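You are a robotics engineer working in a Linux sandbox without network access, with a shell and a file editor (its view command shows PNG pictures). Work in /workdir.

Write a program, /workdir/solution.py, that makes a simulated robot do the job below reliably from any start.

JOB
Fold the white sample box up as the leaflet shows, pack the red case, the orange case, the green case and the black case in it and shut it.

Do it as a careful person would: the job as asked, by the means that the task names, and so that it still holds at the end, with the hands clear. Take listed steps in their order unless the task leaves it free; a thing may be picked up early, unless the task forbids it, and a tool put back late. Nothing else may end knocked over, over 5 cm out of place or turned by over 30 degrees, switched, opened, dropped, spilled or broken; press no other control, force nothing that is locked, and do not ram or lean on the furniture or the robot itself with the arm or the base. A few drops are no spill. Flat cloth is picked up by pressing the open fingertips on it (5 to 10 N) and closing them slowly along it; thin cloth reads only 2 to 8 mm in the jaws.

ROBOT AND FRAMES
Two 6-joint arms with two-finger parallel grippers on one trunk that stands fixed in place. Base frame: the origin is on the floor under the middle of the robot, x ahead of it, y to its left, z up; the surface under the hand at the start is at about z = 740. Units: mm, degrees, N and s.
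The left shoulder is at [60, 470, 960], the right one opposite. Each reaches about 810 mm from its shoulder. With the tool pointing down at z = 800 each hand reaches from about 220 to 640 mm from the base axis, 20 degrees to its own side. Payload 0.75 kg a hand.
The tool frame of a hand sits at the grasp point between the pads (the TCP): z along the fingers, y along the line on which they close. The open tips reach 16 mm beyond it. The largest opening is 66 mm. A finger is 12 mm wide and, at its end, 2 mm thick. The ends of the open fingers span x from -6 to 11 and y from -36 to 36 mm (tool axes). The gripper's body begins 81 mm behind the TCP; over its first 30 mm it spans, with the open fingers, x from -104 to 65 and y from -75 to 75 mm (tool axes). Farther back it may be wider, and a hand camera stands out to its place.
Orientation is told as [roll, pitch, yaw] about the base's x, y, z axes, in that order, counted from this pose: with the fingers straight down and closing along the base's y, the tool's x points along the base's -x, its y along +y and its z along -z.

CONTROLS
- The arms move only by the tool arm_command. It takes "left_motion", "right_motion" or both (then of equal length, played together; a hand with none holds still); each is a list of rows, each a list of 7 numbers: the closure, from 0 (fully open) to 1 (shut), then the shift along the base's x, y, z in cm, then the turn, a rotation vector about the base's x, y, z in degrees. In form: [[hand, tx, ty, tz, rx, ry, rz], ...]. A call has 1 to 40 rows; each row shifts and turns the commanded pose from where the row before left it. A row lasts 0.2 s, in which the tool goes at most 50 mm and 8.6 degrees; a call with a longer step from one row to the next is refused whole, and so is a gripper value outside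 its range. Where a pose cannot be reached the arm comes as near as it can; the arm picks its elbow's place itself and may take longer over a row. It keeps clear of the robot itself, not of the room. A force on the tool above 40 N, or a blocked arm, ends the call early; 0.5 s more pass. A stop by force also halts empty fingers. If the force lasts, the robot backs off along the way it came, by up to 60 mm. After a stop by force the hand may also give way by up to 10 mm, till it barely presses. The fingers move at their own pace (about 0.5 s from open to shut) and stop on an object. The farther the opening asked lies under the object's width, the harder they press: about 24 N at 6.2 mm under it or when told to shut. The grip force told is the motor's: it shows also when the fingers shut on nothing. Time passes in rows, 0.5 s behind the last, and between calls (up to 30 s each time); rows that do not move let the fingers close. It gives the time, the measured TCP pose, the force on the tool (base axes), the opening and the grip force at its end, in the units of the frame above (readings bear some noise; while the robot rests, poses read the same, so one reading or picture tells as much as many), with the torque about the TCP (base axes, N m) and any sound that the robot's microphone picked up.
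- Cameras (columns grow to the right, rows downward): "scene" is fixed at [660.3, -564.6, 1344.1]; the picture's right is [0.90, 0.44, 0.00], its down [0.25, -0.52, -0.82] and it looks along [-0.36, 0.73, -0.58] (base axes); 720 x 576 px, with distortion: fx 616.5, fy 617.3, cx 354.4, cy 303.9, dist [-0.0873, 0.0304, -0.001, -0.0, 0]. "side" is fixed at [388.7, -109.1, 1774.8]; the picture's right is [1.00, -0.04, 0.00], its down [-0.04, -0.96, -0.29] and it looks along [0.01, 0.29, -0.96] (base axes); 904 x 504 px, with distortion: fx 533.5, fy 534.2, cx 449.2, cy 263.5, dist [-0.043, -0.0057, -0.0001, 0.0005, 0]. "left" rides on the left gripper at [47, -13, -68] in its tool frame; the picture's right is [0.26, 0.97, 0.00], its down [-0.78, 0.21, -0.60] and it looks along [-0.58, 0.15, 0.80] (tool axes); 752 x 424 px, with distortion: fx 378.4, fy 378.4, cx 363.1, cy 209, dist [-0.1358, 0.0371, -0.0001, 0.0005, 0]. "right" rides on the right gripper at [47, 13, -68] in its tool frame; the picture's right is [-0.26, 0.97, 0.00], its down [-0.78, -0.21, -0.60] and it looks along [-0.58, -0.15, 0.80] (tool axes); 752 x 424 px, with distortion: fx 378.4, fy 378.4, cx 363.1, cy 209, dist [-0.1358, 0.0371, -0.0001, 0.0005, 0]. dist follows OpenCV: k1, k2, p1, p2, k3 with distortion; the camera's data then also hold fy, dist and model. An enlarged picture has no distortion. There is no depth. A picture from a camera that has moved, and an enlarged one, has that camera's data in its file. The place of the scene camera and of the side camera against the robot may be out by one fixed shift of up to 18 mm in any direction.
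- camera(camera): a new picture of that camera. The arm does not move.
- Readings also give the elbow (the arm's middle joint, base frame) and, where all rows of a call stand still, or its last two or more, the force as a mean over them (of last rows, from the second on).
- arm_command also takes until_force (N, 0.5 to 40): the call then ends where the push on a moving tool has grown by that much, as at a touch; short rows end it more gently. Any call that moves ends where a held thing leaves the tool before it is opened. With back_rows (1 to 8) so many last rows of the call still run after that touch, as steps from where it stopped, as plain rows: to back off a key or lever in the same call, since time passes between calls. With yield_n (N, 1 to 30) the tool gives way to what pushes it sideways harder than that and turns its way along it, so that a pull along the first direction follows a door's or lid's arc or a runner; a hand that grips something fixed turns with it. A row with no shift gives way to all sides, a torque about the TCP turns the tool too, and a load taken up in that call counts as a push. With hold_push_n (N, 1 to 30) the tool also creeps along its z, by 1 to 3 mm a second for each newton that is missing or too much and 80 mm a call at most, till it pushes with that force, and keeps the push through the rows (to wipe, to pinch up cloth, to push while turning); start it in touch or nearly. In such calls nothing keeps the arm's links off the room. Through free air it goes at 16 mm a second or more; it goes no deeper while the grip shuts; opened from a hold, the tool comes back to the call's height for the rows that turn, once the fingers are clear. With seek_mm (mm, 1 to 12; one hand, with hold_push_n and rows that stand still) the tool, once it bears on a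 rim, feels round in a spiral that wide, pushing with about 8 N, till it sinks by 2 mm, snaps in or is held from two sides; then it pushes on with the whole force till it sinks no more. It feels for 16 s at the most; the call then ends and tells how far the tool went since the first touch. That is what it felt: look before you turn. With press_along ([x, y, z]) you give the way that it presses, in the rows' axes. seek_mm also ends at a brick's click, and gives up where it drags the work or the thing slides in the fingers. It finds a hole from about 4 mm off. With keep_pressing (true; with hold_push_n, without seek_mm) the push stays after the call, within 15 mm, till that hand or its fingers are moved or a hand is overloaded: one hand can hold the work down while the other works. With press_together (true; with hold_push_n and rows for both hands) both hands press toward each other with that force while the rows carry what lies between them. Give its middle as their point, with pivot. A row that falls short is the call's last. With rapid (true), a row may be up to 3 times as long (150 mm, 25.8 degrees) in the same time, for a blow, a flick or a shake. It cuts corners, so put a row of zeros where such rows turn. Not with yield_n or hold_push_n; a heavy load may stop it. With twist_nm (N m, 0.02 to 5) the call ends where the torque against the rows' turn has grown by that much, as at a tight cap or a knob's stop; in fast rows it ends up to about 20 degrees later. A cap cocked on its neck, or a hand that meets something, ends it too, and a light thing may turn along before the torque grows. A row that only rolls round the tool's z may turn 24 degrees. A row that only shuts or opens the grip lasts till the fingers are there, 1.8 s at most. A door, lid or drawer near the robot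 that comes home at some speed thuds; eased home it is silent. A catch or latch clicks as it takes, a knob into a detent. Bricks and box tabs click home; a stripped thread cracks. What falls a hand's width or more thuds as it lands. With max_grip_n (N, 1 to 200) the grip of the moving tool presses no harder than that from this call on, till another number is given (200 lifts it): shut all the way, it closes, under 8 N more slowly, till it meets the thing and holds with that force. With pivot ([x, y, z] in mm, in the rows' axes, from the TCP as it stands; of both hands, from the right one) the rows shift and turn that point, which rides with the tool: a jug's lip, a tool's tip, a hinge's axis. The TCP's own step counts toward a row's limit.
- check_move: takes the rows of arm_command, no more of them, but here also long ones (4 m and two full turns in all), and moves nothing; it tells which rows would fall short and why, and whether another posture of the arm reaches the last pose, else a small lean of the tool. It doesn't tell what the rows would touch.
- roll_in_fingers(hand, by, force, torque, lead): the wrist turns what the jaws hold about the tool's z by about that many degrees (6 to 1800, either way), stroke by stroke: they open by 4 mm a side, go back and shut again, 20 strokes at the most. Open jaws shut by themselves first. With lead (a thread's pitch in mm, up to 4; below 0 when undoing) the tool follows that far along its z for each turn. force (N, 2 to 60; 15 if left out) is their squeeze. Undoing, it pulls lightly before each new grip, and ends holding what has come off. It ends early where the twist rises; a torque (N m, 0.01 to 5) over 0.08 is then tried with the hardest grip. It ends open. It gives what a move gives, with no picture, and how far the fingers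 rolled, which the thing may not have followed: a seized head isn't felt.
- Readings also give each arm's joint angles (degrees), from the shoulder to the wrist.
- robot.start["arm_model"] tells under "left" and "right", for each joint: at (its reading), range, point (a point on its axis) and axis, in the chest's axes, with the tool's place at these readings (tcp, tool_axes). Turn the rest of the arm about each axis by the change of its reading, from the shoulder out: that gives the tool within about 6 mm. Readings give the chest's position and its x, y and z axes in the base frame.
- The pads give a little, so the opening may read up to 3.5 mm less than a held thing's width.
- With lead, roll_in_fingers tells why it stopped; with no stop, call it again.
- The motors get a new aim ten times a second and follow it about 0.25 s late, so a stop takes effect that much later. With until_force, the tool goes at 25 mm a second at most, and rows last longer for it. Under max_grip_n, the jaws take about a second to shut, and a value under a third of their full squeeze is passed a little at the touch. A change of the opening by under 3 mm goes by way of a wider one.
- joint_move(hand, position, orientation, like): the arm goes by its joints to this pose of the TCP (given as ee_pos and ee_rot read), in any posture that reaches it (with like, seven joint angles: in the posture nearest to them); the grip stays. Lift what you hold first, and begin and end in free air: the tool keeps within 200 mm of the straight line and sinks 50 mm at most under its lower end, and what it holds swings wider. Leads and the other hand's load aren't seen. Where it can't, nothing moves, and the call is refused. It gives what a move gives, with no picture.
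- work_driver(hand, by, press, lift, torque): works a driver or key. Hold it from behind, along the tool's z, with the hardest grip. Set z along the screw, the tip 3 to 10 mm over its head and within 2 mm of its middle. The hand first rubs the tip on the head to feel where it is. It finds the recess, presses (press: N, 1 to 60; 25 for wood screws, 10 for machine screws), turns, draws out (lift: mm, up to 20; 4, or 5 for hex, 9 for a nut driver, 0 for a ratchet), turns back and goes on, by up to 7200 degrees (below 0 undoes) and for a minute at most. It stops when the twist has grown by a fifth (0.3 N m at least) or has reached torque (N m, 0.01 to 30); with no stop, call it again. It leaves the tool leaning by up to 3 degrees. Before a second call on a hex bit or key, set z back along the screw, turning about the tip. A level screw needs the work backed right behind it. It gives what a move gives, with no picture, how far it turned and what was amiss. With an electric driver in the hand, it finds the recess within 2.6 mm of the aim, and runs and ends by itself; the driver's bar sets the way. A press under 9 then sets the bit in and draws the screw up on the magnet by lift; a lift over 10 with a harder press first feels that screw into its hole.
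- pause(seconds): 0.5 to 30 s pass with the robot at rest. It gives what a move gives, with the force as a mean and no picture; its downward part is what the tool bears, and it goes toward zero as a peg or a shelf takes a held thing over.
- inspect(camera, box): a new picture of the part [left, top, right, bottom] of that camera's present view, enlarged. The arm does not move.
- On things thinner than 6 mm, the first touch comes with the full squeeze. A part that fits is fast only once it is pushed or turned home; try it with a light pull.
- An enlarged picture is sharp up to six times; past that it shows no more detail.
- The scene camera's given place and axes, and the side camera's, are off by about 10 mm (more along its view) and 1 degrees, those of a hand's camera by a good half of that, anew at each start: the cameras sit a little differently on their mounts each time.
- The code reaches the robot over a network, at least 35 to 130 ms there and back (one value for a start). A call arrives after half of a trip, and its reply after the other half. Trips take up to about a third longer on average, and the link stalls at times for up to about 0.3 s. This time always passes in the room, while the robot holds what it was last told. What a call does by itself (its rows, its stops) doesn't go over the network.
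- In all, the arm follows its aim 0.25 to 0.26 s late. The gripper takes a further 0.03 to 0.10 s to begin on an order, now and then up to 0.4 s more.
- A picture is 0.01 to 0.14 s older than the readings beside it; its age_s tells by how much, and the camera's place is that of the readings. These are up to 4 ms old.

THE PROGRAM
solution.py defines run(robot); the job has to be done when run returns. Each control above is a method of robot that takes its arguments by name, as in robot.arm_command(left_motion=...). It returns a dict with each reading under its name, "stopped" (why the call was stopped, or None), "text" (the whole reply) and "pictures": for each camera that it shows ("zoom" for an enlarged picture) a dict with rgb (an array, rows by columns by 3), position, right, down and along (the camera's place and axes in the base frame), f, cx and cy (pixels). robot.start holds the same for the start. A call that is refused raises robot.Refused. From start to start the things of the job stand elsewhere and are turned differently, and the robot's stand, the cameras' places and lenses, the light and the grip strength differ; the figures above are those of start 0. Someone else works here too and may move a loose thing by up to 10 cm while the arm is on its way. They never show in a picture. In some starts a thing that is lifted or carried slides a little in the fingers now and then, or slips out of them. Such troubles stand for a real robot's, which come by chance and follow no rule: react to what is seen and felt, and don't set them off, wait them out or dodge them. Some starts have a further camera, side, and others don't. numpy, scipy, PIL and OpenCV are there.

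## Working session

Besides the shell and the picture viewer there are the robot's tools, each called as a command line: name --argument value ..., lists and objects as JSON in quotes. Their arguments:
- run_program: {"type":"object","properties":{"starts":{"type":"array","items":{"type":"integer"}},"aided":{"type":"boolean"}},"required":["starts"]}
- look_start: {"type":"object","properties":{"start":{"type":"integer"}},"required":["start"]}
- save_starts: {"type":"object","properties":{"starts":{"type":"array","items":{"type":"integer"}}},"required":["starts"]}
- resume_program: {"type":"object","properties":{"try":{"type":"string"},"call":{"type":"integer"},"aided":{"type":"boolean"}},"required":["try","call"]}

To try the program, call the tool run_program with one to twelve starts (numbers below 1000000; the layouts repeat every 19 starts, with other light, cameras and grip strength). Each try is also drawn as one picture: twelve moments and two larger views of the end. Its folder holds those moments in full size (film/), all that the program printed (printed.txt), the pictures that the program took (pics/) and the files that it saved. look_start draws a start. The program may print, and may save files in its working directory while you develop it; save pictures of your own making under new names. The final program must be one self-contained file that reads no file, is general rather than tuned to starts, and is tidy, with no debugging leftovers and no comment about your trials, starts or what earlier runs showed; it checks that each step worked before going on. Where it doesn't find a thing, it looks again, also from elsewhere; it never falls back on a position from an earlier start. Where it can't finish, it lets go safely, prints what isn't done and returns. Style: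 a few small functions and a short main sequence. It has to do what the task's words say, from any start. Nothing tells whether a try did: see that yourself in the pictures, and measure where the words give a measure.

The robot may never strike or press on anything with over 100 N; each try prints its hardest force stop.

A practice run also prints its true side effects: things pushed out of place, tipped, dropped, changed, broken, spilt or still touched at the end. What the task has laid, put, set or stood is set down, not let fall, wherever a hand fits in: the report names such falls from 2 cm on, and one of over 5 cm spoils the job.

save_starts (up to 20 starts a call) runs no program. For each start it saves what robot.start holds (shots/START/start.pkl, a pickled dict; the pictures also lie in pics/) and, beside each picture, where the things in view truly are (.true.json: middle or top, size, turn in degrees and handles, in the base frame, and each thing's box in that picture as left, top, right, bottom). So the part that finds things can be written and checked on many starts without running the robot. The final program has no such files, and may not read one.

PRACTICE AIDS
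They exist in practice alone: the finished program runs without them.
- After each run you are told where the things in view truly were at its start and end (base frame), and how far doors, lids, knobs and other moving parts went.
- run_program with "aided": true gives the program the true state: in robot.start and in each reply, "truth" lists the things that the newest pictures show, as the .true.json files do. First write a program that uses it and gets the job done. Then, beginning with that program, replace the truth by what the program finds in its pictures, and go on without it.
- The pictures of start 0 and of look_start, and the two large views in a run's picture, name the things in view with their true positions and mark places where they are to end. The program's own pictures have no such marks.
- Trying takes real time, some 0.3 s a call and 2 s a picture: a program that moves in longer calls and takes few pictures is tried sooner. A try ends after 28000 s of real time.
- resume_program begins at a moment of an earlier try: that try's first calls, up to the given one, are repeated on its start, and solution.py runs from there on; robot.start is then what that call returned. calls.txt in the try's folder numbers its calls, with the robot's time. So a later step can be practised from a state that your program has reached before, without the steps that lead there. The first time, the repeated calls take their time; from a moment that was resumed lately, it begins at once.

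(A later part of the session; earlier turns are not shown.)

```bash
cd /workdir; cat src/g_pack.py src/h_lid.py src/dev.py; cat lg.py
```

```text
# ---------------------------------------------------------------- packing
SLOTS = [(-34, -24), (34, -24), (-34, 32), (34, 32)]        # places of the cases on the box's bottom
RELEASE = 53.                                               # opening that frees a case and fits between the walls


def hold_on_case(tilt, yaw):
    """Fingertip pose on a case's sides, in the case's frame."""
    ahead = turn(Z * yaw) @ X
    return hand_pose(ahead * 7 * np.tan(np.radians(tilt)) + Z * (3 + 5 * abs(sin(tilt))),
                     ahead * sin(tilt) - Z * cos(tilt), np.cross(Z, ahead))


HOLDS = [hold_on_case(tilt, yaw + skew) for tilt, skew in
         sorted(itertools.product(range(-10, 51, 5), (0, 12, -12, 24, -24)), key=lambda way: abs(way[0]) + 2.5 * abs(way[1]))
         for yaw in (0, 90, 180, 270)]


def obstacles(world, colour):
    """Points on whatever of the box stands up, and on the other cases."""
    square = np.array([(1, 1), (1, -1), (-1, -1), (-1, 1)]) * CASE[0] / 2
    shapes = [(pose, corners) for pose, (*_, corners) in zip(world.frames(), PANELS.values())] + \
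        [(shifted(case, Z * CASE[1]), square) for name, case in world.cases.items() if name != colour]
    points = np.concatenate([apply(pose, np.array(points_along([*corners, corners[0]], 7))[:, :3] * [1, 1, 0])
                             for pose, corners in shapes])
    return points[points[:, 2] > TABLE + 9]


def fits(arm, tip, width, points):
    """Whether the hand reaches this pose from above and keeps off these points."""
    if min(arm.slack(tip), arm.slack(shifted(tip, Z * 60))) < 2:
        return False
    x, y, z = apply(np.linalg.inv(tip), np.concatenate([points, points - Z * 20, points - Z * 40])).T
    outside = [z, x - np.interp(-z, [0, 60, 97], [5, 17, 65]), -x - np.interp(-z, [0, 60, 97], [5, 28, 104]),
               abs(y) - np.interp(-z, [0, 97], [width / 2 + 1, width / 2 + 46])]
    return np.max(outside, 0).min() > 1.5


def relay_spots(world, packer, colour):
    """Clear places on the table from which the packing hand takes a case well, the handiest first."""
    box, case = outline(world.corners()), world.cases[colour][:3, 3]
    others = [pose[:3, 3] for name, pose in world.cases.items() if name != colour]
    spots = [spot for spot in level_grid(WORKSPACE, 180, TABLE, 20.).reshape(-1, 3)
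             if spot[0] > 330 and depth_in(world.table, spot) > -10 and depth_in(box, spot) < -45
             and all(np.linalg.norm(spot - other) > 85 for other in others)
             and np.linalg.norm(spot - packer.shoulder) < np.linalg.norm(case - packer.shoulder) - 25]
    spots.sort(key=lambda spot: max(np.linalg.norm(spot - packer.shoulder), 600) + .1 * np.linalg.norm(spot - case))
    return [frame(turn(Z * heading(spot - packer.shoulder)), spot) for spot in spots]


def plan_carry(world, packer, colour, slot):
    """A hand, its hold on a case and where it sets the case down: in the box, or else nearer to the packing hand."""
    case, points = world.cases[colour], obstacles(world, colour)
    holds = {arm: list(itertools.islice((hold for hold in HOLDS if fits(arm, case @ hold, OPEN, points)), 14))
             for arm in world.arms.values()}
    ways = [(packer, hold, slot) for hold in holds[packer] if -hold[2, 2] > cos(27)]
    ways += [(arm, hold, spot) for spot in relay_spots(world, packer, colour)[:40]
             for arm in sorted(holds, key=lambda arm: np.linalg.norm(case[:3, 3] - arm.shoulder)) for hold in holds[arm][:6]]
    for arm, hold, place in ways:
        targets = [place @ frame(turn(Z * yaw)) for yaw in (0, 90, 180, 270)]
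        for target in sorted(targets, key=lambda target: abs(arm.joints_for(target @ hold)[5])):
            if fits(arm, target @ hold, RELEASE, points):
                return arm, hold, target
    raise Failed(f'no hand can take the {colour} case')


def take(arm, world, colour, hold):
    """Look closely at a case from just short of it and grip it. Tells whether it is held."""
    case, short = world.cases.pop(colour), frame(origin=-Z * 70)
    arm.swing(case @ hold @ short, OPEN)
    found = cases_in(world, world.view(arm.side), case[:3, 3], 90, case[2, 3] + CASE[1])
    seen = next((pose for pose in found.values() if np.linalg.norm((pose - case)[:2, 3]) < 30), found.get(colour))
    log('close look', colour, None if seen is None else gap(case, seen))  #D
    if seen is None:
        return False
    shift, spin = (seen - case)[:3, 3] * [1, 1, 0], wrap(4 * gap(case, seen)[5]) / 4
    case = frame(turn(Z * spin) @ case[:3, :3], case[:3, 3] + shift)
    if np.linalg.norm(shift) > 20 or abs(spin) > 12:
        world.cases[colour] = case
        return False
    arm.go(case @ hold @ frame(origin=-Z * 30), within=2)
    arm.follow([case @ hold], speed=60)
    arm.settle(case @ hold, 2, 1)
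    arm.follow([arm.tip], 37)
    log('  grip', arm.width, arm.squeeze)  #D
    return holding(arm)


def holding(arm):
    return 41 < arm.width < 62 and arm.squeeze > 8


def put(arm, pose):
    """Carry a case low over the walls and set it down. Tells whether it stayed in the hand till then."""
    arm.swing(shifted(pose, Z * 55), clear=TABLE + 66)
    if not holding(arm):
        return False
    arm.follow([shifted(pose, Z * 22)])
    arm.settle(shifted(pose, Z * 22), 1.5, 2)
    arm.follow([shifted(pose, -Z)], speed=50, free=False)
    log('  put', arm.width, arm.squeeze, gap(pose, arm.tip)[:3])  #D
    kept = holding(arm)
    arm.follow([shifted(pose, -Z)], max(RELEASE, arm.width + 6), free=False)
    arm.follow([shifted(pose, Z * 70)], free=False)
    return kept


def in_box(world, case):
    return (abs(apply(np.linalg.inv(world.box()), case[:3, 3])[:2]) < (80, 62)).all()


def note_cases(world, view, *where):
    for colour, case in cases_in(world, view, *where).items():
        world.cases = {name: pose for name, pose in world.cases.items() if np.linalg.norm((pose - case)[:2, 3]) > 35}
        world.cases[colour] = shifted(case, Z * 2 * HALF * in_box(world, case))


def seek(world, packer, colour):
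    """Look for a case in the box, and then all over the table."""
    world.other(packer).park()
    world.track(packer)
    world.aim(packer, world.state[:3], 260)
    note_cases(world, world.view(packer.side), world.state[:3], 240)
    views = outlooks(world)
    while colour not in world.cases:
        view = next(views, None)
        if view is None:
            raise Failed(f'the {colour} case was not found')
        note_cases(world, view)


def pack_case(world, packer, colour):
    for _ in range(9):
        if colour not in world.cases:
            seek(world, packer, colour)
        if in_box(world, world.cases[colour]):
            return
        slots = [world.box() @ frame(origin=(*slot, HALF)) for slot in SLOTS]
        slot = max(slots, key=lambda slot: min(50, *(np.linalg.norm((slot - case)[:2, 3]) for case in world.cases.values())))
        arm, hold, target = plan_carry(world, packer, colour, slot)
        log('carry', colour, arm.side, world.cases[colour][:2, 3], 'tilt %.0f' % np.degrees(np.arccos(-hold[2, 2])), target[:2, 3])  #D
        world.other(arm).park()
        if arm not in world.calibrated:
            world.calibrate(arm)
        if not (attempt(take, arm, world, colour, hold) and attempt(put, arm, target @ hold)):
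            arm.retreat()
        elif not in_box(world, target):
            world.cases[colour] = target
    raise Failed(f'the {colour} case is not packed')


# ---------------------------------------------------------------- the lid
def lid_frame(box, back, lid):
    angles = [{'back': back, 'lid': lid}.get(name, 0) for name in NAMES[1:]]
    return panel_frames(box, angles)[NAMES.index('lid')]


def anchor(arm, box):
    """Hold the box down with the fingertips on the near end of its front wall."""
    near = np.sign(apply(np.linalg.inv(box), arm.shoulder)[0])
    pose = box @ hand_pose((64 * near, -65.7, 48), (-near, 0, -1), Y * -near)
    arm.swing(shifted(pose, Z * 40), 6)
    arm.go(shifted(pose, Z * 9), within=2)
    arm.follow([pose, pose], speed=40, push=[0 * Z, -11 * Z])


def lift_lid(arm, box):
    """Pinch a wing and raise the lid, so that it stays clear of the table."""
    def poses(x, side):
        return [box @ hand_pose(apply(lid_frame(np.eye(4), .75 * angle, .25 * angle), (81.8 * x, 190, 15)),
                                (0, sin(.85 * angle - 33), -cos(.85 * angle - 33)), X * side) for angle in range(0, 61, 10)]

    path = max((poses(x, side) for x in (1, -1) for side in (1, -1)),
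               key=lambda path: min(8, *map(arm.slack, path)) - .02 * abs(arm.joints_for(path[0])[5]))
    arm.swing(shifted(path[0], Z * 45), 24)
    arm.follow(path[:1])
    arm.follow(path[:1], 0)
    arm.follow(path[1:], speed=90, free=False)
    SNAP(arm, 'lift')  #D
    arm.follow(path[-1:], 20, free=False)
    arm.follow([path[-1] @ frame(origin=-Z * 45)], free=False)


def shut_path(arm, box):
    """One finger gets under the raised lid and leads it over and down: the way there, over, and home."""
    near = np.sign(apply(np.linalg.inv(box), arm.shoulder)[0])

    def at(stance, back, lid, reach, lean, off=0., push=0.):
        point = apply(lid_frame(np.eye(4), back, lid), (0, 112.1 + reach, -HALF - off))
        return jaws(box @ frame(origin=X * -15 * near), stance, OUTER, *point[1:], -lean, OPEN, push)

    stance = handiest(arm, lambda stance: [at(stance, 20, 5, 120, 45)[0], at(stance, 90, 90, 95, 30)[0]])
    there = [at(stance, 25, 0, 165, 45, 5), at(stance, 6, 0, 150, 45), at(stance, 8, 0, 112, 45)]
    over = [at(stance, back, lid, reach, 45) for back, lid, reach in
            ((18, 6, 108), (30, 15, 104), (45, 25, 100), (60, 35, 100), (72, 45, 100), (80, 55, 100), (83, 65, 100))]
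    home = [at(stance, 82, 75, 100, 40), at(stance, 82, 85, 100, 35), at(stance, 85, 90, 100, 32), at(stance, 90, 90, 100, 30),
            at(stance, 90, 90, 102, 30, push=12)]
    return there, over, home


def shut(arm, world, helper):
    box = world.box()
    anchor(helper, box)
    SNAP(helper, 'anchor')  #D
    lift_lid(arm, box)
    there, over, home = shut_path(arm, box)
    arm.swing(there[0][0], OPEN, TABLE + 170)
    SNAP(arm, 'there')  #D
    perform(arm, [(90, there[1:] + over[:2])])
    SNAP(arm, 'o2')  #D
    perform(arm, [(90, over[2:5])])
    SNAP(arm, 'o5')  #D
    perform(arm, [(90, over[5:])])
    SNAP(arm, 'o7')  #D
    helper.follow([helper.tip @ frame(origin=-Z * 10), helper.tip @ frame(origin=-Z * 70)], free=False)
    helper.park()
    for k, point in enumerate(home):
        perform(arm, [(40, [point])])
        SNAP(arm, 'h%d' % k)  #D
    arm.robot.pause(seconds=4)
    arm.follow([shifted(arm.tip, Z * 90)], free=False)
    SNAP(arm, 'up')  #D


def close_lid(world, packer):
    closer = world.arms['left' if cos(world.state[5]) > 0 else 'right']
    helper = world.other(closer)
    world.other(packer).park()
    world.station = frame(turn(Z * (90 - 70 * closer.sign)), (490, 40 * closer.sign, TABLE + HALF))
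    bring(world, packer, world.station)
    for arm in (helper, closer):
        if arm not in world.calibrated:
            world.other(arm).park()
            world.calibrate(arm)
    helper.park()
    for name in ('wing+', 'wing-', 'flap'):
        fold(world, closer, name)
    bring(world, closer, world.station)
    shut(closer, world, helper)
    closer.park()
    SNAP(closer, 'end')  #D


def run(robot):
    world = World(robot)
    WORLD(world)  #D
    arm = survey(world)
    fold_tray(world, arm)
    for colour in COLOURS:
        pack_case(world, arm, colour)
    close_lid(world, arm)


# ---- development harness
import pickle, sys, time, os, traceback
np.set_printoptions(precision=1, suppress=True, linewidth=220)
TRUE={'right side':'side+','left side':'side-','right front ear':'front ear+','left front ear':'front ear-','right back ear':'back ear+','left back ear':'back ear-','front wall':'front','wall top':'rim','inner wall':'inner','back wall':'back','lid':'lid','right lid wing':'wing+','left lid wing':'wing-','lid flap':'flap'}
SHORT=dict(zip(NAMES,'B s+ s- fe+ fe- be+ be- F rim in bk lid w+ w- flap'.split()))
class Rob:
    def __init__(s,r): s.r=r; s.n=0; s.start=r.start; s.Refused=r.Refused; s.last=r.start; s.truth=r.start.get('truth'); s.clock=0; s.trace=[]
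    def __getattr__(s,k):
        def f(**kw):
            s.n+=1; r=getattr(s.r,k)(**kw); s.last=r; s.clock=r.get('clock',s.clock)
            if r.get('pictures'): s.truth=r.get('truth')
            if k=='arm_command':
                extra=[' '.join(l for l in r['text'].split('chest axes')[-1].split('\n')[1:] if not l.startswith('stops so far'))]
                if extra and extra[0].strip(): log('   !!',extra[0].strip()[:300])
            return r
        return f
RB=None; LOG=None
def log(*a):
    if LOG: print('[%d %.0fs]'%(RB.n,RB.clock),*a,file=LOG,flush=True)
    else: print(*a)
def truth_angles():
    return {TRUE[t['name'][17:]]:t['now'] for t in RB.truth or [] if t['name'][17:] in TRUE}
def truth_box():
    for t in RB.truth or []:
        if t['name']=='white sample box': return t
def tstr():
    b=truth_box(); a=truth_angles()
    return ('T(%d %d %d y%d t%d) '%(*b['centre'],b['yaw'],b['tilt']) if b else '')+' '.join('%s=%.0f'%(SHORT[k],a[k]) for k in NAMES if k in a and abs(a[k])>.7)
def overlay(w,view,state):
    im=view.picture['rgb'][...,::-1].copy(); C=w.camera(view.name,view.picture,state)
    for u in project(view.picture,C,box_edges(w.frames(state),C)[1]):
        if abs(u).max()<3000: cv2.circle(im,(int(u[0]*8),int(u[1]*8)),8,(0,0,255),-1,cv2.LINE_AA,3)
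    return im
def DEBUG(w,view,state,share):
    global LASTLOOK
    LASTLOOK=view,state,share
    if RB is None: return
    t=truth_angles(); bad=' '.join('%s~%.0f'%(SHORT[k],state[slot(k)]) for k in t if abs(state[slot(k)]-t[k])>5)
    log('look',view.name,'%.2f'%share,'E(%.0f %.0f y%.0f)'%tuple(state[[0,1,5]]),bad,'|',tstr())
    os.makedirs('dbg',exist_ok=True); cv2.imwrite('dbg/%03d_%s.jpg'%(RB.n,view.name),overlay(w,view,state))
    if share<=SURE or bad: pickle.dump((w.state,w.cov,view.name,view.picture),open('dbg/%03d.pkl'%RB.n,'wb'))
def where(w,a,tag=''):
    B=np.linalg.inv(w.box()); log(tag,'tip',apply(B,a.tip[:3,3]),'err',B[:3,:3]@gap(a.true_tool(a.goal)@TIP,a.tip)[:3],'f',a.force.round(),'w',a.width,a.squeeze)
def snap(w,tag='',centre=(0,-40,30),r=110):
    v=w.view('scene',apply(w.box(),[centre]),r); os.makedirs('dbg',exist_ok=True); cv2.imwrite('dbg/%03d_z%s.jpg'%(RB.n,tag),v.picture['rgb'][...,::-1]); log('snap',tag,tstr())
def variant():
    m=re.search(r'start(\d+)',os.getcwd()); return int(m[1])//19 if m else 0
def PAINTS(f):
    global LASTP
    LASTP=f
def WORLD(w):
    global W
    W=w
def SNAP(a,tag):
    where(W,a,tag); lid=not(tag[0] in 'pr'); snap(W,tag,(0,50,50) if lid else (0,-50,30),170 if lid else 110)
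_track=World.track
def cheat_track(w,arm,guesses=({},),shift=27,spin=12):
    try: _track(w,arm,guesses,shift,spin); lost=False
    except Failed:
        if not RB.start.get('truth'): raise
        lost=True
    if not RB.start.get('truth'): return
    t=truth_angles(); b=truth_box()
    def wrong(): return [k for k in t if abs(t[k]-w.angle(k))>(9 if k not in('rim','inner') and 'ear' not in k else 16)]
    if lost or wrong() or not b or np.linalg.norm(b['centre'][:2]-w.state[:2])>14:
        RB.camera(camera='scene'); t=t|truth_angles(); b=truth_box() or b; log('CHEAT','lost'*lost,wrong(),tstr())
        if lost or np.linalg.norm(b['centre'][:2]-w.state[:2])>14: w.place(*b['centre'][:2],b['yaw'])
        for k in (t if lost else wrong()): w.expect(k,t[k],2)
        w.loosen(3,1.5); w.aim(arm,w.state[:3],250); w.look(w.view(arm.side),widest=20)
World.track=cheat_track
if 'run' in globals(): job=run
def run(robot):
    global RB,LOG
    RB=Rob(robot); LOG=open('log.txt','w')
    try: job(RB); log('END')
    except Exception: log("ERR "+" ".join(traceback.format_exc().split("\n")[-7:])[-500:])
"""compact log: lg.py rundir [from-regex] [to-regex]"""
import sys,re,os
L=open('runs/'+sys.argv[1]+'/log.txt').read().split('\n'); a=sys.argv[2] if len(sys.argv)>2 else ''; b=sys.argv[3] if len(sys.argv)>3 else 'zzzz'
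V=os.environ.get('V'); on=False; prev={}; out=''
for l in L:
    m=re.match(r'\[(\d+) (\d+)s\] (.*)',l)
    if not m: continue
    t=re.sub(r'\s+',' ',m[3]).strip().replace('[ ','[').replace(' ]',']')
    on=on or re.search(a,t)
    if on and re.search(b,t): break
    k=re.match(r'(look \w+ [\d.]+|snap \w+|CHEAT.*\])(?: E\(.*?\))?(.*?)\|? ?T\((\S+) (\S+) \d+ y(\S+) t(\d+)\)(.*)',t)
    if k:
        now=dict(x.split('=') for x in k[7].split()); now['P']='%s,%s,%s'%(k[3],k[4],k[5])
        ch=' '.join('%s=%s'%(n,v) for n,v in now.items() if n=='P' and v!=prev.get(n) or n!='P' and abs(float(v)-float(prev.get(n,0)))>2.5); prev.update({n:v for n,v in now.items() if n+'=' in ch})
        t=re.sub(r'look (\w\w)\w* 0?',r'\1',k[1])+k[2].rstrip()+(' t'+k[6] if k[6]!='0' else '')+(' '+ch if ch else '')
    if t.startswith('!! stopped') and 'force' in t: continue
    t=re.sub(r'the (left|right) arm was stopped in row (\d+).*limit.*',r'force r\2',t)
    if not V and re.match(r'land|held|part',t): continue
    if on: out+=('\n%s/%s '%(m[1],m[2]) if re.match(r'fold|ear|bring|carry|p5|ERR|END|station|anchor|lift|there|h0',t) else '; ')+t[:260]
print(out)
```

```bash
cd /workdir; python3 lg.py 063_start15 | cut -c1-700
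```

```text
; sc.93 P=459,81,148; le.90; le.92; le.91; le.88; le.90; calibrated 5 [-0.1 -0.1 -0.1 -2.7 -1.4 3.2 0. -0. -0.1 0.1 1. 1. 3. 0.9 -0.3 0.5 0.]; sc.94; si.93
14/29 station [380. 210.] {'red': array([232.9, -328.7]), 'orange': array([365.8, -285.4]), 'green': array([460.8, -406.2]), 'black': array([351.2, -411.6])}
14/29 bring [-75.5 141.3 0. 0. 0. 0.]; sc.96 P=385,220,155; le.82
21/42 fold side+ 0 -1; FAIL force r1; sc.92 P=388,218,155; le.90
31/55 fold side+ 1 -1; sc.95 s+=25 P=387,217,155; le.89
41/73 fold side+ 25 -1; sc.71 s+=50 P=387,216,155; le.84
53/93 fold side+ 49 -1; sc.43 be+~-0 fe+~-0 s+=85 fe+=-7 be+=-7 P=391,213,155; si.65 be+~1 fe+~0; le.61 be+~1 fe+~0
63/121 fold side- 0 1; !! stopped in row 9 (left hand): the held thing left the tool; the commanded pose is now the measured one; si.81 s-=23 P=384,217,156; le.93
76/143 fold side- 25 1; !! stopped in row 10 (left hand): the held thing left the tool; the commanded pose is now the measured one; si.77 s-=38 P=369,225,158; le.92
89/166 fold side- 38 1; si.67 be+~3 s-=84 P=365,227,158; le.76 be+~3
100/196 ear front ear+; si.11 fe+~24 s+~84 be+~3 s+=91 fe+=63 be+=12 P=309,194,113; sc.10 fe+~96 s+~81 be+~3; le.08 be+~3 fe+~70; si.55 be+~3; sc.15 be+~3 fe+~102; le.59 be+~3 s+~83 fe+~5; CHEAT ['front ear+']; le.69 be+~3
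116/232 bring [71.3 22.2 0. 0. 0. 34.3]; le.76 s+=85 be+=2 P=381,215,147
124/246 ear back ear+; le.36 s+=82 be+=64 P=376,221,148; si.77; le.76
133/264 ear back ear-; si.72 s-=78 be-=62 P=385,231,139; le.68
140/284 ear front ear-; si.19 fe-~30 fe-=66 P=384,232,139; le.71
148/306 fold inner 0 1; si.75 P=366,212,139; le.92
183/344 fold inner -4 1; si.73 in~-4 rim~6 in=3 P=367,212,139; le1.00 in~-4 rim~6
194/362 fold inner -4 1; si.73 in~40 rim~7 P=369,213,139; le.06 in~40; CHEAT ['inner']; le.74
208/381 fold inner 4 1; si.75 in~23 in=16 P=372,215,140; le1.00
220/400 fold inner 20 1; si.76 in=26 P=375,215,140; le.96
233/421 fold inner 29 1; !! stopped in row 10 (left hand): the held thing left the tool; the commanded pose is now the measured one; si.74 in=32 P=360,200,140; le1.00
245/441 fold inner 35 1; FAIL force r28; si.39 in~84 rim~-3 t12 in=52 P=350,192,141; le.73 in=47 P=350,194,142
258/464 bring [27.2 21.9 0. 0. 0. 5.9]; si.79 s+=85 P=369,216,145; le.79
266/475 fold inner 49 1; si.75 in=78 P=367,213,146; le.89
274/495 fold inner 76 1; sweep [-1.1 -43.7 3.7] 22.3 0.1 d -44; si.74 in=88 P=366,212,146; le.78
283/521 fold front -0 1; si.34 F~76 s-~79 s+~88 s+=72 s-=72 F=28 P=366,209,147; le.65 s+~83; CHEAT ['side+']; le.67
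297/547 fold front 25 1; !! stopped in row 10 (left hand): the held thing left the tool; the commanded pose is now the measured one; si.77 F=37 P=360,197,148; le.75
312/581 fold front 37 1; !! stopped in row 24 (left hand): the held thing left the tool; the commanded pose is now the measured one; !! stopped in row 1 (left hand): the held thing left the tool; the commanded pose is now the measured one; si.68 in~86 F~40 fe-~67 fe+~63 fe+=72 fe-=72 F=48 in=75 P=351,186,150; le.56 in~84 F~42 fe+~63
327/616 bring [26.1 29.1 0. 0. 0. -2.1]; si.83 fe+~63 in~81 s+=84 fe+=80 fe-=68 F=43 P=376,221,145; le.34 fe+~63 in~81; CHEAT ['front ear+']; le.67
338/633 fold front 42 1; si.48 in~79 F~42 fe-~69 s+=79 fe-=75 F=51 in=72 P=369,221,147; le.70
353/668 p5 tip [0.6 -77.5 60.1] err [0.6 0.4 -2.6] f [14. -7. -4.] w 35.1 0.1; snap p5 in=90 P=359,208,147; p7 tip [-1.1 -58.7 55.4] err [-1.1 -1.1 3.3] f [4. -0. 13.] w 39.0 0.0; snap p7 fe-=84 F=59 in=100 P=355,200,146; p9 tip [-5.7 -56.3 54.6] err [-5.8 0.9 15.5] f [-4. 4. 30.] w 32.7 0.0; snap p9 P=359,198,146; FAIL force r3; si.75 in~83 F~57 s-=77 fe+=77 fe-=77 F=51 in=89 P=358,195,146; le.85
363/675 bring [19.1 20.5 0. 0. 0. 1.1]; si.77 s+=83 fe+=81 P=367,217,147; le.36
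375/695 p5 tip [4.9 -70.3 55.5] err [4.9 1.1 -3.1] f [14. -7. -3.] w 37.5 0.1; snap p5 in=99 P=354,200,148; p7 tip [1.9 -55.7 52.4] err [1.9 2.1 4.8] f [1. -0. 19.] w 39.8 0.5; snap p7 fe-=89 F=61 in=103 P=353,195,147; p9 tip [-1.7 -55.3 51.4] err [-1.7 1.1 15.3] f [-4. 4. 34.] w 29.5 0.1; snap p9 fe-=83 F=55 in=106 P=356,193,147; FAIL force r2; si.77 in~84 F~56 s-=82 F=51 in=89 P=353,188,148; le.85
385/702 bring [24.1 27.3 0. 0. 0. 0.]; si.80 fe-=80 P=371,221,148; le.64
398/723 p5 tip [1.7 -71.5 57.7] err [1.7 -1.1 -0.5] f [11. -6. -3.] w 37.8 0.0; snap p5 in=99 P=359,210,149; p7 tip [0.4 -56.8 50.1] err [0.4 0.9 3.] f [-3. 2. 15.] w 39.5 0.2; snap p7 fe+=84 fe-=84 F=59 rim=3 in=110 P=357,205,149; p9 tip [-2.7 -55.3 45.] err [-2.7 1. 9.2] f [0. -0. 25.] w 30.1 0.7; snap p9 t1 s+=89 s-=89 fe+=87 fe-=87 in=117 P=361,207,148; FAIL force r2; si.78 in~83 F~56 s+=84 s-=83 fe+=82 fe-=82 F=51 in=89 P=361,206,149; le.58
413/739 p5 tip [2.8 -70.5 55.2] err [2.8 -0.7 -2.8] f [3. -0. 5.] w 38.2 0.1; snap p5 in=102 P=350,191,149; p7 tip [1.8 -56. 49.3] err [1.8 1.8 2.4] f [-3. 0. 14.] w 40.5 0.3; snap p7 fe-=87 F=60 in=111 P=348,186,149; p9 tip [-0.6 -54.3 44.8] err [-0.6 2. 9.2] f [-2. 1. 25.] w 29.6 1.8; snap p9 t2 s+=90 s-=90 fe+=88 in=118 P=352,187,149; FAIL force r2; si.75 in~84 F~56 s+=84 s-=83 fe+=82 fe-=82 F=51 in=89 P=352,185,150; le.63
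423/746 ERR File "solution.py", line 1220, in fold_tray lock_front(world, arm) ~~~~~~~~~~^^^^^^^^^^^^ File "solution.py", line 1211, in lock_front raise Failed('the front wall does not lock') <run_path>.Failed: the front wall does not lock
```

```bash
cd /workdir; V=1 python3 lg.py 063_start1 'fold inner' | cut -c1-600; echo; V=1 python3 lg.py 063_start37 'fold inner' | cut -c1-600
```

```text
229/435 fold inner 0 -1; land [0.7 -4.2 1.7] in 4.4 [8. -9. 22.]; held 1.7 inside -0.2 w 40.7 sq 11; land [2.4 -2.9 0.9] in 3.4 [6. -10. 24.]; held 0.2 inside -2.6 w 38.1 sq 11; land [3.5 -3.7 1.5] in 3.4 [0. -1. 22.]; held 0.5 inside -2.6 w 36.1 sq 14; land [3.5 -3.6 1.7] in 3.4 [4. -5. 26.]; held -1.9 inside -2.6 w 33.9 sq 11; sc.82 P=386,243,-11; le.76
262/477 bring [2.1 -29.1 0. 0. 0. -0.6]; sc.81 P=388,211,-10; le.96
270/488 fold inner -1 -1; land [0.8 -4.9 1.8] in 4.4 [-2. 1. 22.]; held 0.5 inside 0.1 w 41.0 sq 11; land [2.4 -6.6 2.] in 3.4 [-7. 10. 21.]; held 2.1 inside -2.6 w 34.7 sq 14; land [3.8 -4.8 0.5] in 3.4 [-4. 5. 19.]; held 0.5 inside -2.6 w 32.4 sq 8; land [5. -3.6 1.3] in 3.4 [-3. 4. 21.]; held 1.3 inside -2.6 w 29.7 sq 0; sc.83 P=391,232,-10; le.81
304/528 fold inner -3 -1; land [-1.6 -3.5 0.9] in 4.4 [9. -12. 20.]; held -1.8 inside 2.7 w 43.6 sq 14; part 17 [-2.3 -2.6 1.6] w 37.8/43.0 sq 0; sc.83 P=387,232,-11; le.76
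315/548 fold inner -1 -1; land [1.6 -3.9 0.8] in 4.4 [-4. 5. 20.]; held -0.6 inside 2.6 w 43.5 sq 14; part 17 [0.8 -2. 1.5] w 37.9/42.9 sq 0; sc.83 P=386,231,-11; le.76
326/569 fold inner -3 -1; land [-2.7 -3.1 0.6] in 4.4 [8. -8. 19.]; held -0.5 inside 1.8 w 42.7 sq 11; part 17 [-2.6 -2. 1.6] w 42.4/42.1 sq 9; part 29 [-2.7 -1.4 2.1] w 36.7/42.0 sq 0; sc.83 P=382,228,-12; le.81
338/591 fold inner -3 -1; land [0.8 -6. 0.4] in 4.4 [6. -8. 23.]; held -3.2 inside 4.4 w 45.3 sq 14; land [-0.6 -2.2 1.5] in 3.4 [7. -9. 20.]; held 0.4 inside -2.6 w 38.2 sq 11; land [1.3 -3.3 1.6] in 3.4 [-3. 1. 20.]; held -0.2 inside -2.6 w 36.6 sq 11; land [0.2 -5.6 1.5] in 3.4 [2. -2. 22.]; held -1.6 inside -2.6 w 38.1 sq 11; sc.81 P=380,243,-12; le.75
368/623 bring [7.2 -28.4 0. 0. 0. 1.1]; sc.80 P=391,213,-11; le.92
376/635 fold inner -3 -1; land [1. -4.2 0.6] in 4.4 [-2. 1. 20.]; held -0.9 inside 3.4 w 44.3 sq 11; part 17 [0.3 -3.7 1.5] w 43.7/43.7 sq 10; part 30 [0.4 -3.2 1.8] w 38.3/43.4 sq 0; sc.83 in=5 P=388,209,-12; le.91
386/652 fold inner 0 -1; land [0.3 -6. 0.7] in 4.4 [10. -12. 18.]; held -3.2 inside 4.0 w 44.9 sq 14; part 18 [-0.5 -4.1 1.5] w 44.1/44.3 sq 16; part 31 [-0.5 -3.6 2.2] w 42.7/44.0 sq 13; part 44 [0.9 -0. 2.9] w 36.9/43.5 sq 0; sc.82 in~6 in=13 P=388,207,-13; le.85 in~7
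398/672 fold inner 7 -1; land [-0.3 -5.6 0.7] in 4.4 [4. -4. 20.]; held -2.2 inside 3.1 w 43.9 sq 11; part 20 [-1.1 -3. 1.7] w 42.8/43.3 sq 9; part 33 [-1.2 -3.1 2.5] w 42.0/43.0 sq 7; !! stopped in row 9 (left hand): the held thing left the tool; the commanded pose is now the measured one; part 45 [-1.2 -1.4 2.4] w 34.1/42.6 sq 0; sc.80 in~19 rim~5 in=25 P=388,210,-14; le.92 in~20 rim~5
411/693 fold inner 20 -1; land [-8.2 -14.4 2.] in 4.4 [-2. -2. 18.]; held -11.0 inside 6.0 w 44.7 sq 8; land [-8.7 -12.4 1.4] in 3.4 [10. -12. 19.]; held -10.3 inside 2.6 w 42.3 sq 11; part 33 [-8.8 -6.6 2.1] w 40.3/40.5 sq 6; part 45 [-8.7 -7.6 2.7] w 38.8/40.2 sq 1; part 66 [-7.7 -8. 3.6] w 36.2/39.4 sq 0; sc.79 in~21 P=389,224,-16; le.95
428/719 fold inner 21 -1; land [-6.8 -15.5 2.2] in 4.4 [5. -6. 19.]; held -11.4 inside 5.9 w 44.3 sq 8; land [-7.3 -14.2 1.7] in 3.4 [4. -5. 19.]; held -12.1 inside 4.0 w 43.4 sq 7; part 35 [-7.8 -7.1 1.9] w 41.2/41.4 sq 0; part 48 [-7.1 -8.9 2.9] w 41.7/40.9 sq 6; !! stopped in row 8 (left hand): the held thing left the tool; the commanded pose is now the measured one; part 70 [-6.7 -8.3 3.6] w 37.6/39.6 sq 0; sc.79 in~24 rim~7 in=32 P=393,242,-17; le.87 in~27
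445/743 bring [-5.8 -28.2 0. 0. 0. 6.2]; sc.72 P=387,211,-10; le1.00
453/755 fold inner 27 -1; land [-3.9 -32.7 3.4] in 24.2 [1. -4. 24.]; held -32.2 inside 21.9 w 58.9 sq 4; part 48 [-4.7 -22. 1.9] w 51.3/54.7 sq 0; part 67 [-4.4 -22.7 2.4] w 50.8/50.1 sq 0; part 99 [-4.4 -23.2 3.6] w 35.8/39.6 sq 0; sc.15 in~27 in=55 P=388,215,-11; si.78; le.89
468/778 ERR File "solution.py", line 1219, in fold_tray fold(world, arm, 'inner') ~~~~^^^^^^^^^^^^^^^^^^^^^ File "solution.py", line 1169, in fold raise Failed(f'the {name} fold does not stay up') <run_path>.Failed: the inner fold does not stay up


189/413 fold inner 0 -1; land [-0.6 -7.8 1.2] in 4.4 [-10. 9. 19.]; held -0.6 inside 0.0 w 40.9 sq 13; land [2.4 -3.4 1.1] in 3.4 [-5. 4. 17.]; held 1.7 inside -2.6 w 33.6 sq 13; FAIL force r3; si.74 in~-4 P=384,230,30; le.74
208/435 fold inner -4 -1; land [-0.4 -6.3 0.] in 4.4 [-11. 8. 18.]; held -2.1 inside 2.7 w 43.6 sq 10; part 17 [-0.9 -2.3 1.6] w 43.1/43.0 sq 0; part 30 [-0.8 -0.9 1.8] w 37.8/42.8 sq 0; si.78 P=382,231,30; le.90
219/454 fold inner 1 -1; land [1.5 -4.8 1.4] in 4.4 [-14. 12. 18.]; held 0.5 inside -1.6 w 35.7 sq 16; FAIL force r3; si.76 in~6 P=378,239,30; le.74
233/476 fold inner 5 -1; land [-1.2 -3.5 4.3] in 4.4 [12. -11. 24.]; held 6.4 inside -1.6 w 32.9 sq 7; FAIL force r3; si.75 P=377,241,30; le.70
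247/491 bring [12.8 -25.8 0. 0. 0. 1.1]; si.82 s+=82 P=395,215,31; le.68
255/504 fold inner 1 -1; land [1.3 -4.2 1.6] in 4.4 [1. -0. 22.]; held 2.7 inside -1.6 w 33.8 sq 13; FAIL force r2; si.77 P=389,224,31; le.77
269/521 fold inner -3 -1; land [1.8 -5.2 -0.2] in 4.4 [12. -9. 20.]; held -0.1 inside 3.3 w 44.2 sq 13; part 17 [1.1 -2.6 1.4] w 39.7/43.6 sq 0; si.78 P=390,222,32; le.90
279/536 fold inner -2 -1; land [-0.7 -4.7 0.] in 4.4 [-4. 4. 16.]; held -0.5 inside 2.9 w 43.8 sq 13; part 17 [-1. -2.3 1.4] w 39.6/43.2 sq 0; si.78 in~-5 P=391,222,32; le.82 in~-4
289/550 fold inner -4 -1; land [-0.6 -3.4 -0.2] in 4.4 [11. -10. 18.]; held 0.9 inside 2.0 w 42.9 sq 10; part 17 [-1.2 -1.2 1.4] w 37.8/42.3 sq 0; si.77 P=392,221,32; le.90
299/566 fold inner 1 -1; land [-1.6 -4. 0.6] in 4.4 [10. -9. 17.]; held -0.5 inside -0.3 w 40.6 sq 13; land [1.5 -5.1 1.8] in 3.4 [-13. 10. 21.]; held 1.4 inside -2.6 w 36.0 sq 16; FAIL force r3; si.77 P=387,230,31; le.76
318/593 fold inner -2 -1; land [2. -6.6 0.2] in 4.4 [-5. 5. 18.]; held -3.0 inside 3.8 w 44.7 sq 17; part 17 [1.3 -3.1 1.6] w 44.4/44.1 sq 14; part 31 [0.5 -0.7 2.] w 43.4/43.8 sq 18; !! stopped in row 9 (left hand): the held thing left the tool; the commanded pose is now the measured one; part 43 [-2. 4.6 2.5] w 36.6/43.3 sq 0; si.77 in=16 P=383,239,31; le.89
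331/615 fold inner 14 -1; land [0.2 -7.1 0.1] in 4.4 [2. -1. 22.]; held -3.0 inside 5.4 w 45.3 sq 10; land [-0.5 -4.5 1.3] in 3.4 [6. -4. 23.]; held -0.8 inside -1.0 w 39.9 sq 9; land [-1.2 -7.2 1.6] in 3.4 [-5. 4. 24.]; held -3.3 inside 0.7 w 41.6 sq 9; part 26 [-2. -0.1 1.8] w 40.7/40.0 sq 10; part 38 [-2. -0.1 2.4] w 40.1/40.0 sq 8; part 58 [-13.8 3.3 3.3] w 35.8/39.8 sq 0; si.77 in=26 P=386,240,31; le.92
355/651 fold inner 23 -1; land [-1.4 -4.4 0.4] in 4.4 [-5. 3. 19.]; held -1.2 inside 2.2 w 40.3 sq 8; part 35 [-2.1 -2.1 1.6] w 39.4/39.5 sq 5; part 48 [-2.1 -1.6 1.8] w 38.2/39.2 sq 2; part 69 [-8. 1.6 2.8] w 36.2/38.5 sq 0; si.78 in=33 P=393,245,31; le.87
368/670 ERR File "solution.py", line 1219, in fold_tray fold(world, arm, 'inner') ~~~~^^^^^^^^^^^^^^^^^^^^^ File "solution.py", line 1169, in fold raise Failed(f'the {name} fold does not stay up') <run_path>.Failed: the inner fold does not stay up
```

```bash
cd /workdir; ls runs | tail -30; for r in $(ls runs | grep -E '^0(59|60|61|62)'); do echo == $r; grep -E 'snap|fold' runs/$r/log.txt | tail -32 | sed -e 's/T([^)]*)//' | cut -c1-130; done | head -170
```

```text
045_start18
046_start18
047_start18
048_start18
049_start18
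050_start10
050_start18
050_start37
050_start9
051_start18
052_start18
053_start18
054_start18
055_start18
056_start18
057_start18
058_start18
059_start10
059_start18
060_start10
061_start10
061_start18
062_start10
062_start37
063_start1
063_start10
063_start15
063_start18
063_start2
063_start37
== 059_start10
== 059_start18
[265 594s] snap p2  s+=80 s-=61 fe+=99 fe-=-7 be+=66 be-=68 F=56 rim=87 in=20
[267 596s] snap p4  s+=88 s-=61 fe+=114 fe-=-7 be+=66 be-=68 F=60 rim=93 in=21
[269 598s] snap p6  s+=88 s-=61 fe+=121 fe-=-7 be+=66 be-=68 F=62 rim=88 in=27
[271 600s] snap p8  s+=89 s-=63 fe+=114 fe-=-6 be+=66 be-=68 F=61 rim=88 in=27 bk=-1
== 060_start10
== 061_start10
[257 596s] snap p2  s+=80 s-=82 fe+=68 fe-=66 be+=70 be-=68 F=19 rim=12 in=108 bk=-1
[259 598s] snap p4  s+=78 s-=79 fe+=72 fe-=72 be+=70 be-=68 F=6 rim=11 in=122 bk=-1
[261 601s] snap p6  s+=77 s-=78 fe+=78 fe-=78 be+=70 be-=68 F=5 rim=11 in=138 bk=-1
[263 603s] snap p8  s+=77 s-=78 fe+=80 fe-=80 be+=70 be-=68 F=4 rim=11 in=145 bk=-1
[265 604s] snap p10  s+=76 s-=77 fe+=69 fe-=69 be+=70 be-=68 F=8 rim=8 in=99
[267 605s] snap p12  s+=76 s-=77 fe+=68 fe-=68 be+=70 be-=68 F=19 rim=8 in=93
[270 608s] snap r  s+=76 s-=77 fe+=68 fe-=68 be+=70 be-=68 F=19 rim=9 in=93
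[452 922s] snap l30  s-=63 fe+=68 fe-=54 be-=68 F=23 rim=8 in=80 w+=71
[455 928s] snap l90  s+=76 s-=63 fe+=68 fe-=54 be+=70 be-=68 F=23 rim=8 in=80
[457 929s] snap l115  s+=76 s-=63 fe+=68 fe-=54 be+=70 be-=68 F=23 rim=8 in=80
[462 938s] snap l135  s+=76 s-=63 fe+=68 fe-=54 be+=70 be-=68 F=23 rim=8 in=80
[464 939s] snap l150  s+=76 s-=63 fe+=68 fe-=54 be+=70 be-=68 F=23 rim=8 in=80
[466 941s] snap l162  s+=76 s-=63 fe+=68 fe-=54 be+=70 be-=68 F=23 rim=8 in=80
[468 942s] snap l172  s+=76 s-=63 fe+=68 fe-=54 be+=70 be-=68 F=23 rim=8 in=80
[470 943s] snap l181  s+=76 s-=63 fe+=68 fe-=54 be+=70 be-=68 F=23 rim=8 in=80
[473 948s] snap lp  s+=76 s-=63 fe+=68 fe-=54 be+=70 be-=68 F=23 rim=8 in=80
[475 950s] snap lr  s+=76 s-=63 fe+=68 fe-=54 be+=70 be-=68 F=23 rim=8 in=80
[477 960s] snap lr2  s+=76 s-=63 fe+=68 fe-=54 be+=70 be-=68 F=23 rim=8 in=80
== 061_start18
[220 500s] snap p2  s+=77 s-=78 fe+=110 fe-=109 be+=68 be-=66 F=62 rim=99 in=1
[222 502s] snap p4  s+=87 s-=87 fe+=131 fe-=129 be+=68 be-=66 F=74 rim=100 in=2
[224 503s] snap p6  s+=89 s-=89 fe+=133 fe-=131 be+=68 be-=66 F=76 rim=99 in=4
== 062_start10
== 062_start37
```

```bash
cd /workdir; V=1 python3 lg.py 061_start18 'fold (rim|inner|front)' | cut -c1-500; ls runs/061_start18/dbg | tail; V=1 python3 lg.py 059_start18 'fold (rim|inner|front)' | cut -c1-400; ls runs/059_start18/dbg | tail -8; diff <(cat src_bak2/f_steps.py) /dev/null | head -5; ls src_bak1 src_bak2
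```

```text
362_left.jpg
369_left.jpg
378_left.jpg
389_left.jpg
396_left.jpg
403_left.jpg
410_left.jpg
413_right.jpg
415_right.jpg
417_right.jpg

235_left.jpg
243_left.jpg
251_left.jpg
258_left.jpg
265_zp2.jpg
267_zp4.jpg
269_zp6.jpg
271_zp8.jpg
src_bak1:
a_geo.py
b_arm.py
c_box.py
d_see.py
dev.py
dev0.py
dev2.py
e_fold.py
kin0.py
model0.py

src_bak2:
a_geo.py
b_arm.py
c_box.py
d_see.py
dev.py
dev0.py
e_fold.py
kin0.py
model0.pycat: src_bak2/f_steps.py: No such file or directory
```

```bash
cd /workdir; sed -e 's/T([^)]*)//' runs/061_start18/log.txt | awk 'NR>60' | head -110 | cut -c1-170; ls runs/061_start18/dbg | grep z
```

```text
[234 514s] fingers right 1.00/96 [-7.2  2.3 14.7 -0.3 -0.4 -0.2]
[234 514s] look right 0.74/398 [359.4 268.9  15.8] s+=76 s-=79 fe+=92 fe-=89 be+=69 be-=66 F=59 rim=93 in=1 |  s+=76 fe+=92 fe-=89 be+=68 be-=66 rim=93 in=1
[236 517s] look right 0.71/406 [359.2 267.6  15. ] s+=76 s-=79 fe+=92 fe-=89 be+=69 be-=66 F=59 rim=93 in=1 |  s+=76 fe+=92 fe-=89 be+=68 be-=66 F=58 rim=93 in=1
[238 521s] look right 0.80/377 [358.8 266.8  15.6] s+=76 s-=79 fe+=92 fe-=90 be+=69 be-=66 F=59 rim=93 in=1 |  s+=76 s-=78 fe+=92 fe-=89 be+=68 be-=66 in=1
[238 521s] [-0.1 -0.3  0.5 -1.6  1.8  1.3 -0.   0.1  1.4  2.5 -0.7 -7.5  2.3 14.8 -0.3 -0.3 -0.2]
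[244 530s]   grip 45.1 29.9
[245 532s] STAGE FAILED pack   File "solution.py", line 253, in run     raise Failed(f'the {self.side} arm cannot reach that far') <run_path>.Failed: the right arm cannot
[246 533s]    !! heard: thud
[255 546s] look left 0.85/134 [500.3  51.6  22.7] s+=76 s-=78 fe+=91 fe-=88 be+=69 be-=66 F=59 rim=93 |  s+=76 s-=79 fe+=91 fe-=86 be+=68 be-=66 F=58 rim=92 in=1
[255 546s] DONE move  s+=76 s-=79 fe+=91 fe-=86 be+=68 be-=66 F=58 rim=92 in=1
[256 550s]    !! stopped in row 11 (left hand): the force on the tool passed its limit at 43 N (the readings are from after the stop); the commanded pose is now the measu
[256 550s] FAIL the left arm was stopped in row 11 (left hand): the force on the tool passed its limit at 43 N (the readings are from after the stop); the commanded pose 
[258 551s] look left 0.04/170 [501.8  53.3  22.5] s+=76 s-=78 fe+=91 fe-=88 be+=69 be-=66 F=59 rim=94 flap=72 |  s-=61 fe-=88 be+=68 be-=52 F=54 rim=85 bk=3 lid=1 w-=1
[260 558s] look left 0.00/299 [483.2  68.6  29. ] s+=77 s-=78 fe+=91 fe-=88 be+=67 be-=66 F=58 rim=93 flap=10 |  s-=61 fe-=88 be+=68 be-=52 bk=3 lid=1 w-=1
[262 573s] look left 0.00/90 [484.2  36.3  53.9] s+=77 s-=78 fe+=91 fe-=88 be+=69 be-=66 F=59 rim=94 flap=84 |  s-=61 fe-=88 be+=68 be-=52 rim=85 bk=3 lid=1 w-=1
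[262 573s] LOST
[264 573s] look left 0.48/479 [521.9 242.   59.2] s+=69 s-=61 fe+=87 fe-=90 be+=67 be-=52 F=52 rim=84 bk=1 w-=1 |  s-=61 fe-=88 be+=68 be-=52 rim=85 bk=3 lid=1 w-=1
[274 602s] look left 1.00/67 [513.5 248.4  56.9] s+=76 s-=61 fe+=91 fe-=88 be+=68 be-=52 F=59 rim=85 lid=-1 w-=1 flap=2 |  s+=74 s-=61 fe-=88 be+=68 be-=53 w-=1
[276 606s]    !! stopped in row 3 (left hand): the force on the tool passed its limit at 40 N (the readings are from after the stop); the commanded pose is now the measur
[276 606s] FAIL the left arm was stopped in row 3 (left hand): the force on the tool passed its limit at 40 N (the readings are from after the stop); the commanded pose i
[278 607s] look left 1.00/77 [513.3 249.3  56.7] s+=76 s-=61 fe+=91 fe-=88 be+=68 be-=52 F=59 rim=85 lid=-1 w-=1 flap=4 |  s+=74 s-=61 fe-=88 be+=68 be-=53 w-=1
[282 614s]    !! stopped in row 3 (left hand): the force on the tool passed its limit at 40 N (the readings are from after the stop); the commanded pose is now the measur
[282 614s] FAIL the left arm was stopped in row 3 (left hand): the force on the tool passed its limit at 40 N (the readings are from after the stop); the commanded pose i
[284 615s] look left 1.00/74 [513.8 249.6  56.7] s+=76 s-=61 fe+=91 fe-=88 be+=68 be-=52 F=59 rim=85 lid=-1 w-=1 flap=4 |  s+=74 s-=61 fe-=88 be+=68 be-=53 w-=1
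[288 622s]    !! stopped in row 3 (left hand): the force on the tool passed its limit at 49 N (the readings are from after the stop); the commanded pose is now the measur
[288 622s] FAIL the left arm was stopped in row 3 (left hand): the force on the tool passed its limit at 49 N (the readings are from after the stop); the commanded pose i
[290 623s] look left 1.00/74 [513.4 249.7  56.7] s+=76 s-=61 fe+=91 fe-=88 be+=68 be-=52 F=59 rim=85 lid=-1 w-=1 flap=4 |  s+=74 s-=61 fe-=88 be+=68 be-=53 w-=1
[293 631s]    !! stopped in row 3 (left hand): the force on the tool passed its limit at 43 N (the readings are from after the stop); the commanded pose is now the measur
[293 631s] FAIL the left arm was stopped in row 3 (left hand): the force on the tool passed its limit at 43 N (the readings are from after the stop); the commanded pose i
[295 632s] look left 1.00/72 [513.4 250.3  56.7] s+=76 s-=61 fe+=91 fe-=88 be+=68 be-=52 F=59 rim=85 lid=-1 w-=1 flap=4 |  s+=74 s-=61 fe-=88 be+=68 be-=53 w-=1
[299 641s]    !! stopped in row 3 (left hand): the force on the tool passed its limit at 50 N (the readings are from after the stop); the commanded pose is now the measur
[299 641s] FAIL the left arm was stopped in row 3 (left hand): the force on the tool passed its limit at 50 N (the readings are from after the stop); the commanded pose i
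[301 642s] look left 1.00/72 [513.3 250.1  56.7] s+=76 s-=61 fe+=91 fe-=88 be+=68 be-=52 F=59 rim=85 lid=-1 w+=1 w-=1 flap=4 |  s+=74 s-=61 fe-=88 be+=68 be-=53 w-=1
[305 651s]    !! stopped in row 1 (left hand): the force on the tool passed its limit at 47 N (the readings are from after the stop); the commanded pose is now the measur
[305 651s] FAIL the left arm was stopped in row 1 (left hand): the force on the tool passed its limit at 47 N (the readings are from after the stop); the commanded pose i
[307 652s] look left 1.00/70 [513.4 250.8  56.7] s+=76 s-=61 fe+=91 fe-=88 be+=68 be-=52 F=59 rim=85 lid=-1 w+=1 w-=1 flap=4 |  s+=74 s-=61 fe-=88 be+=68 be-=53 w-=1
[319 679s] look left 0.90/145 [513.  248.   55.1] s+=73 s-=61 fe+=87 fe-=88 be+=67 be-=52 F=59 rim=85 lid=-1 w+=4 w-=1 flap=4 |  s+=74 fe+=86 be+=68 be-=53 w+=3 w-=1
[325 688s]    !! stopped in row 1 (left hand): the force on the tool passed its limit at 40 N (the readings are from after the stop); the commanded pose is now the measur
[325 688s] FAIL the left arm was stopped in row 1 (left hand): the force on the tool passed its limit at 40 N (the readings are from after the stop); the commanded pose i
[327 689s] look left 0.91/157 [509.8 246.3  55.4] s+=73 s-=61 fe+=87 fe-=88 be+=67 be-=52 F=59 rim=85 lid=-1 w+=4 w-=1 flap=4 |  s+=73 fe+=86 be+=68 be-=53 w+=5 w-=1
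[337 715s] look left 0.88/146 [514.6 242.7  55.9] s+=73 s-=61 fe+=87 fe-=88 be+=67 be-=52 F=59 rim=85 lid=-1 w+=22 w-=1 flap=4 |  s+=73 fe+=86 be+=68 be-=53 w+=25 w-=1
[344 733s]    !! stopped in row 15 (left hand): the force on the tool passed its limit at 40 N (the readings are from after the stop); the commanded pose is now the measu
[344 733s] FAIL the left arm was stopped in row 15 (left hand): the force on the tool passed its limit at 40 N (the readings are from after the stop); the commanded pose 
[346 734s] look left 0.78/121 [517.5 226.3  56.7] s+=73 s-=61 fe+=87 fe-=88 be+=68 be-=52 F=59 rim=85 lid=-1 w+=28 w-=1 flap=4 |  s+=73 s-=62 fe+=86 be+=68 be-=53 w+=26 w
[355 757s] look left 0.87/145 [520.9 212.   57.6] s+=73 s-=61 fe+=87 fe-=88 be+=68 be-=52 F=59 rim=85 lid=-1 w+=37 w-=1 flap=4 |  s+=73 s-=62 be+=68 be-=53 w+=36 w-=1 fla
[362 777s] look left 0.88/156 [525.2 199.8  58.7] s+=73 s-=61 fe+=87 fe-=88 be+=68 be-=52 F=59 rim=85 lid=-1 w+=80 w-=1 flap=3 |  s+=73 s-=62 be+=68 be-=53 w+=80 w-=1 fla
[366 791s]   sweep 14.2 0.1 27.0 d -39
[369 796s] look left 0.90/207 [527.4 195.   58.4] s+=73 s-=62 fe+=87 fe-=87 be+=68 be-=52 F=59 rim=85 lid=-1 w+=86 w-=1 flap=3 |  s+=73 s-=62 be+=68 be-=53 w+=87 w-=1 fla
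[378 816s] look left 0.80/176 [518.9 191.7  58.9] s+=73 s-=62 fe+=87 fe-=87 be+=67 be-=54 F=59 rim=85 lid=-1 w+=86 w-=5 flap=3 |  s+=73 s-=62 fe-=88 be+=68 be-=53 w+=87 w
[389 836s] look left 0.75/171 [515.6 191.6  58.3] s+=73 s-=61 fe+=87 fe-=87 be+=67 be-=54 F=59 rim=85 lid=-1 w+=86 w-=34 flap=3 |  s+=73 s-=62 fe-=88 be+=68 be-=53 w+=87 
[396 854s] look left 0.75/178 [515.1 192.4  57.6] s+=73 s-=62 fe+=87 fe-=88 be+=67 be-=53 F=59 rim=85 lid=-1 w+=86 w-=76 flap=3 |  s+=73 s-=62 fe-=88 be+=68 be-=54 w+=87 
[400 869s]   sweep 14.1 0.1 27.0 d -39
[403 874s] look left 0.76/236 [515.6 196.8  57.6] s+=72 s-=62 fe+=87 fe-=89 be+=66 be-=53 F=59 rim=85 lid=-1 w+=85 w-=84 flap=3 |  s+=73 s-=62 fe-=88 be+=68 be-=54 w+=87 
[407 886s]   sweep 14.2 0.0 23.0 d -39
[410 891s] look left 0.80/236 [518.3 200.1  57.8] s+=72 s-=62 fe+=87 fe-=89 be+=67 be-=53 F=59 rim=85 lid=-1 w+=84 w-=86 flap=3 |  s+=73 s-=62 fe-=88 be+=68 be-=54 w+=86 
[410 891s] DONE parts  s+=73 s-=62 fe-=88 be+=68 be-=54 w+=86 w-=87 flap=1
[413 897s] fingers right 0.98/96 [-7.5  2.3 14.7 -0.3 -0.3 -0.2]
[413 897s] look right 0.77/540 [515.5 197.4  57.2] s+=72 s-=62 fe+=86 fe-=88 be+=67 be-=53 F=56 rim=86 lid=-1 w+=84 w-=87 flap=5 |  s+=73 s-=62 be+=68 be-=54 w+=86 w-=87 
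[415 900s] look right 0.72/437 [514.9 197.1  57.3] s+=73 s-=62 fe+=86 fe-=88 be+=67 be-=53 F=55 rim=86 lid=-1 w+=85 w-=87 flap=3 |  s-=62 fe-=88 be+=68 rim=85 w+=86 w-=87
[417 904s] look right 0.67/515 [514.8 197.4  57.3] s+=73 s-=62 fe+=86 fe-=88 be+=67 be-=53 F=55 rim=87 in=-2 lid=-1 w+=84 w-=87 flap=3 |  s-=62 fe-=88 be+=68 be-=54 w+=86
[417 904s] [ 0.  -0.7  0.1 -1.5  2.1  1.3  0.   0.1  3.6  2.6 -2.1 -7.4  2.1 14.7 -0.4 -0.3 -0.2]
[417 904s] STAGE FAILED lid   File "solution.py", line 253, in run     raise Failed(f'the {self.side} arm cannot reach that far') <run_path>.Failed: the right arm cannot 
220_zp2.jpg
222_zp4.jpg
224_zp6.jpg
```

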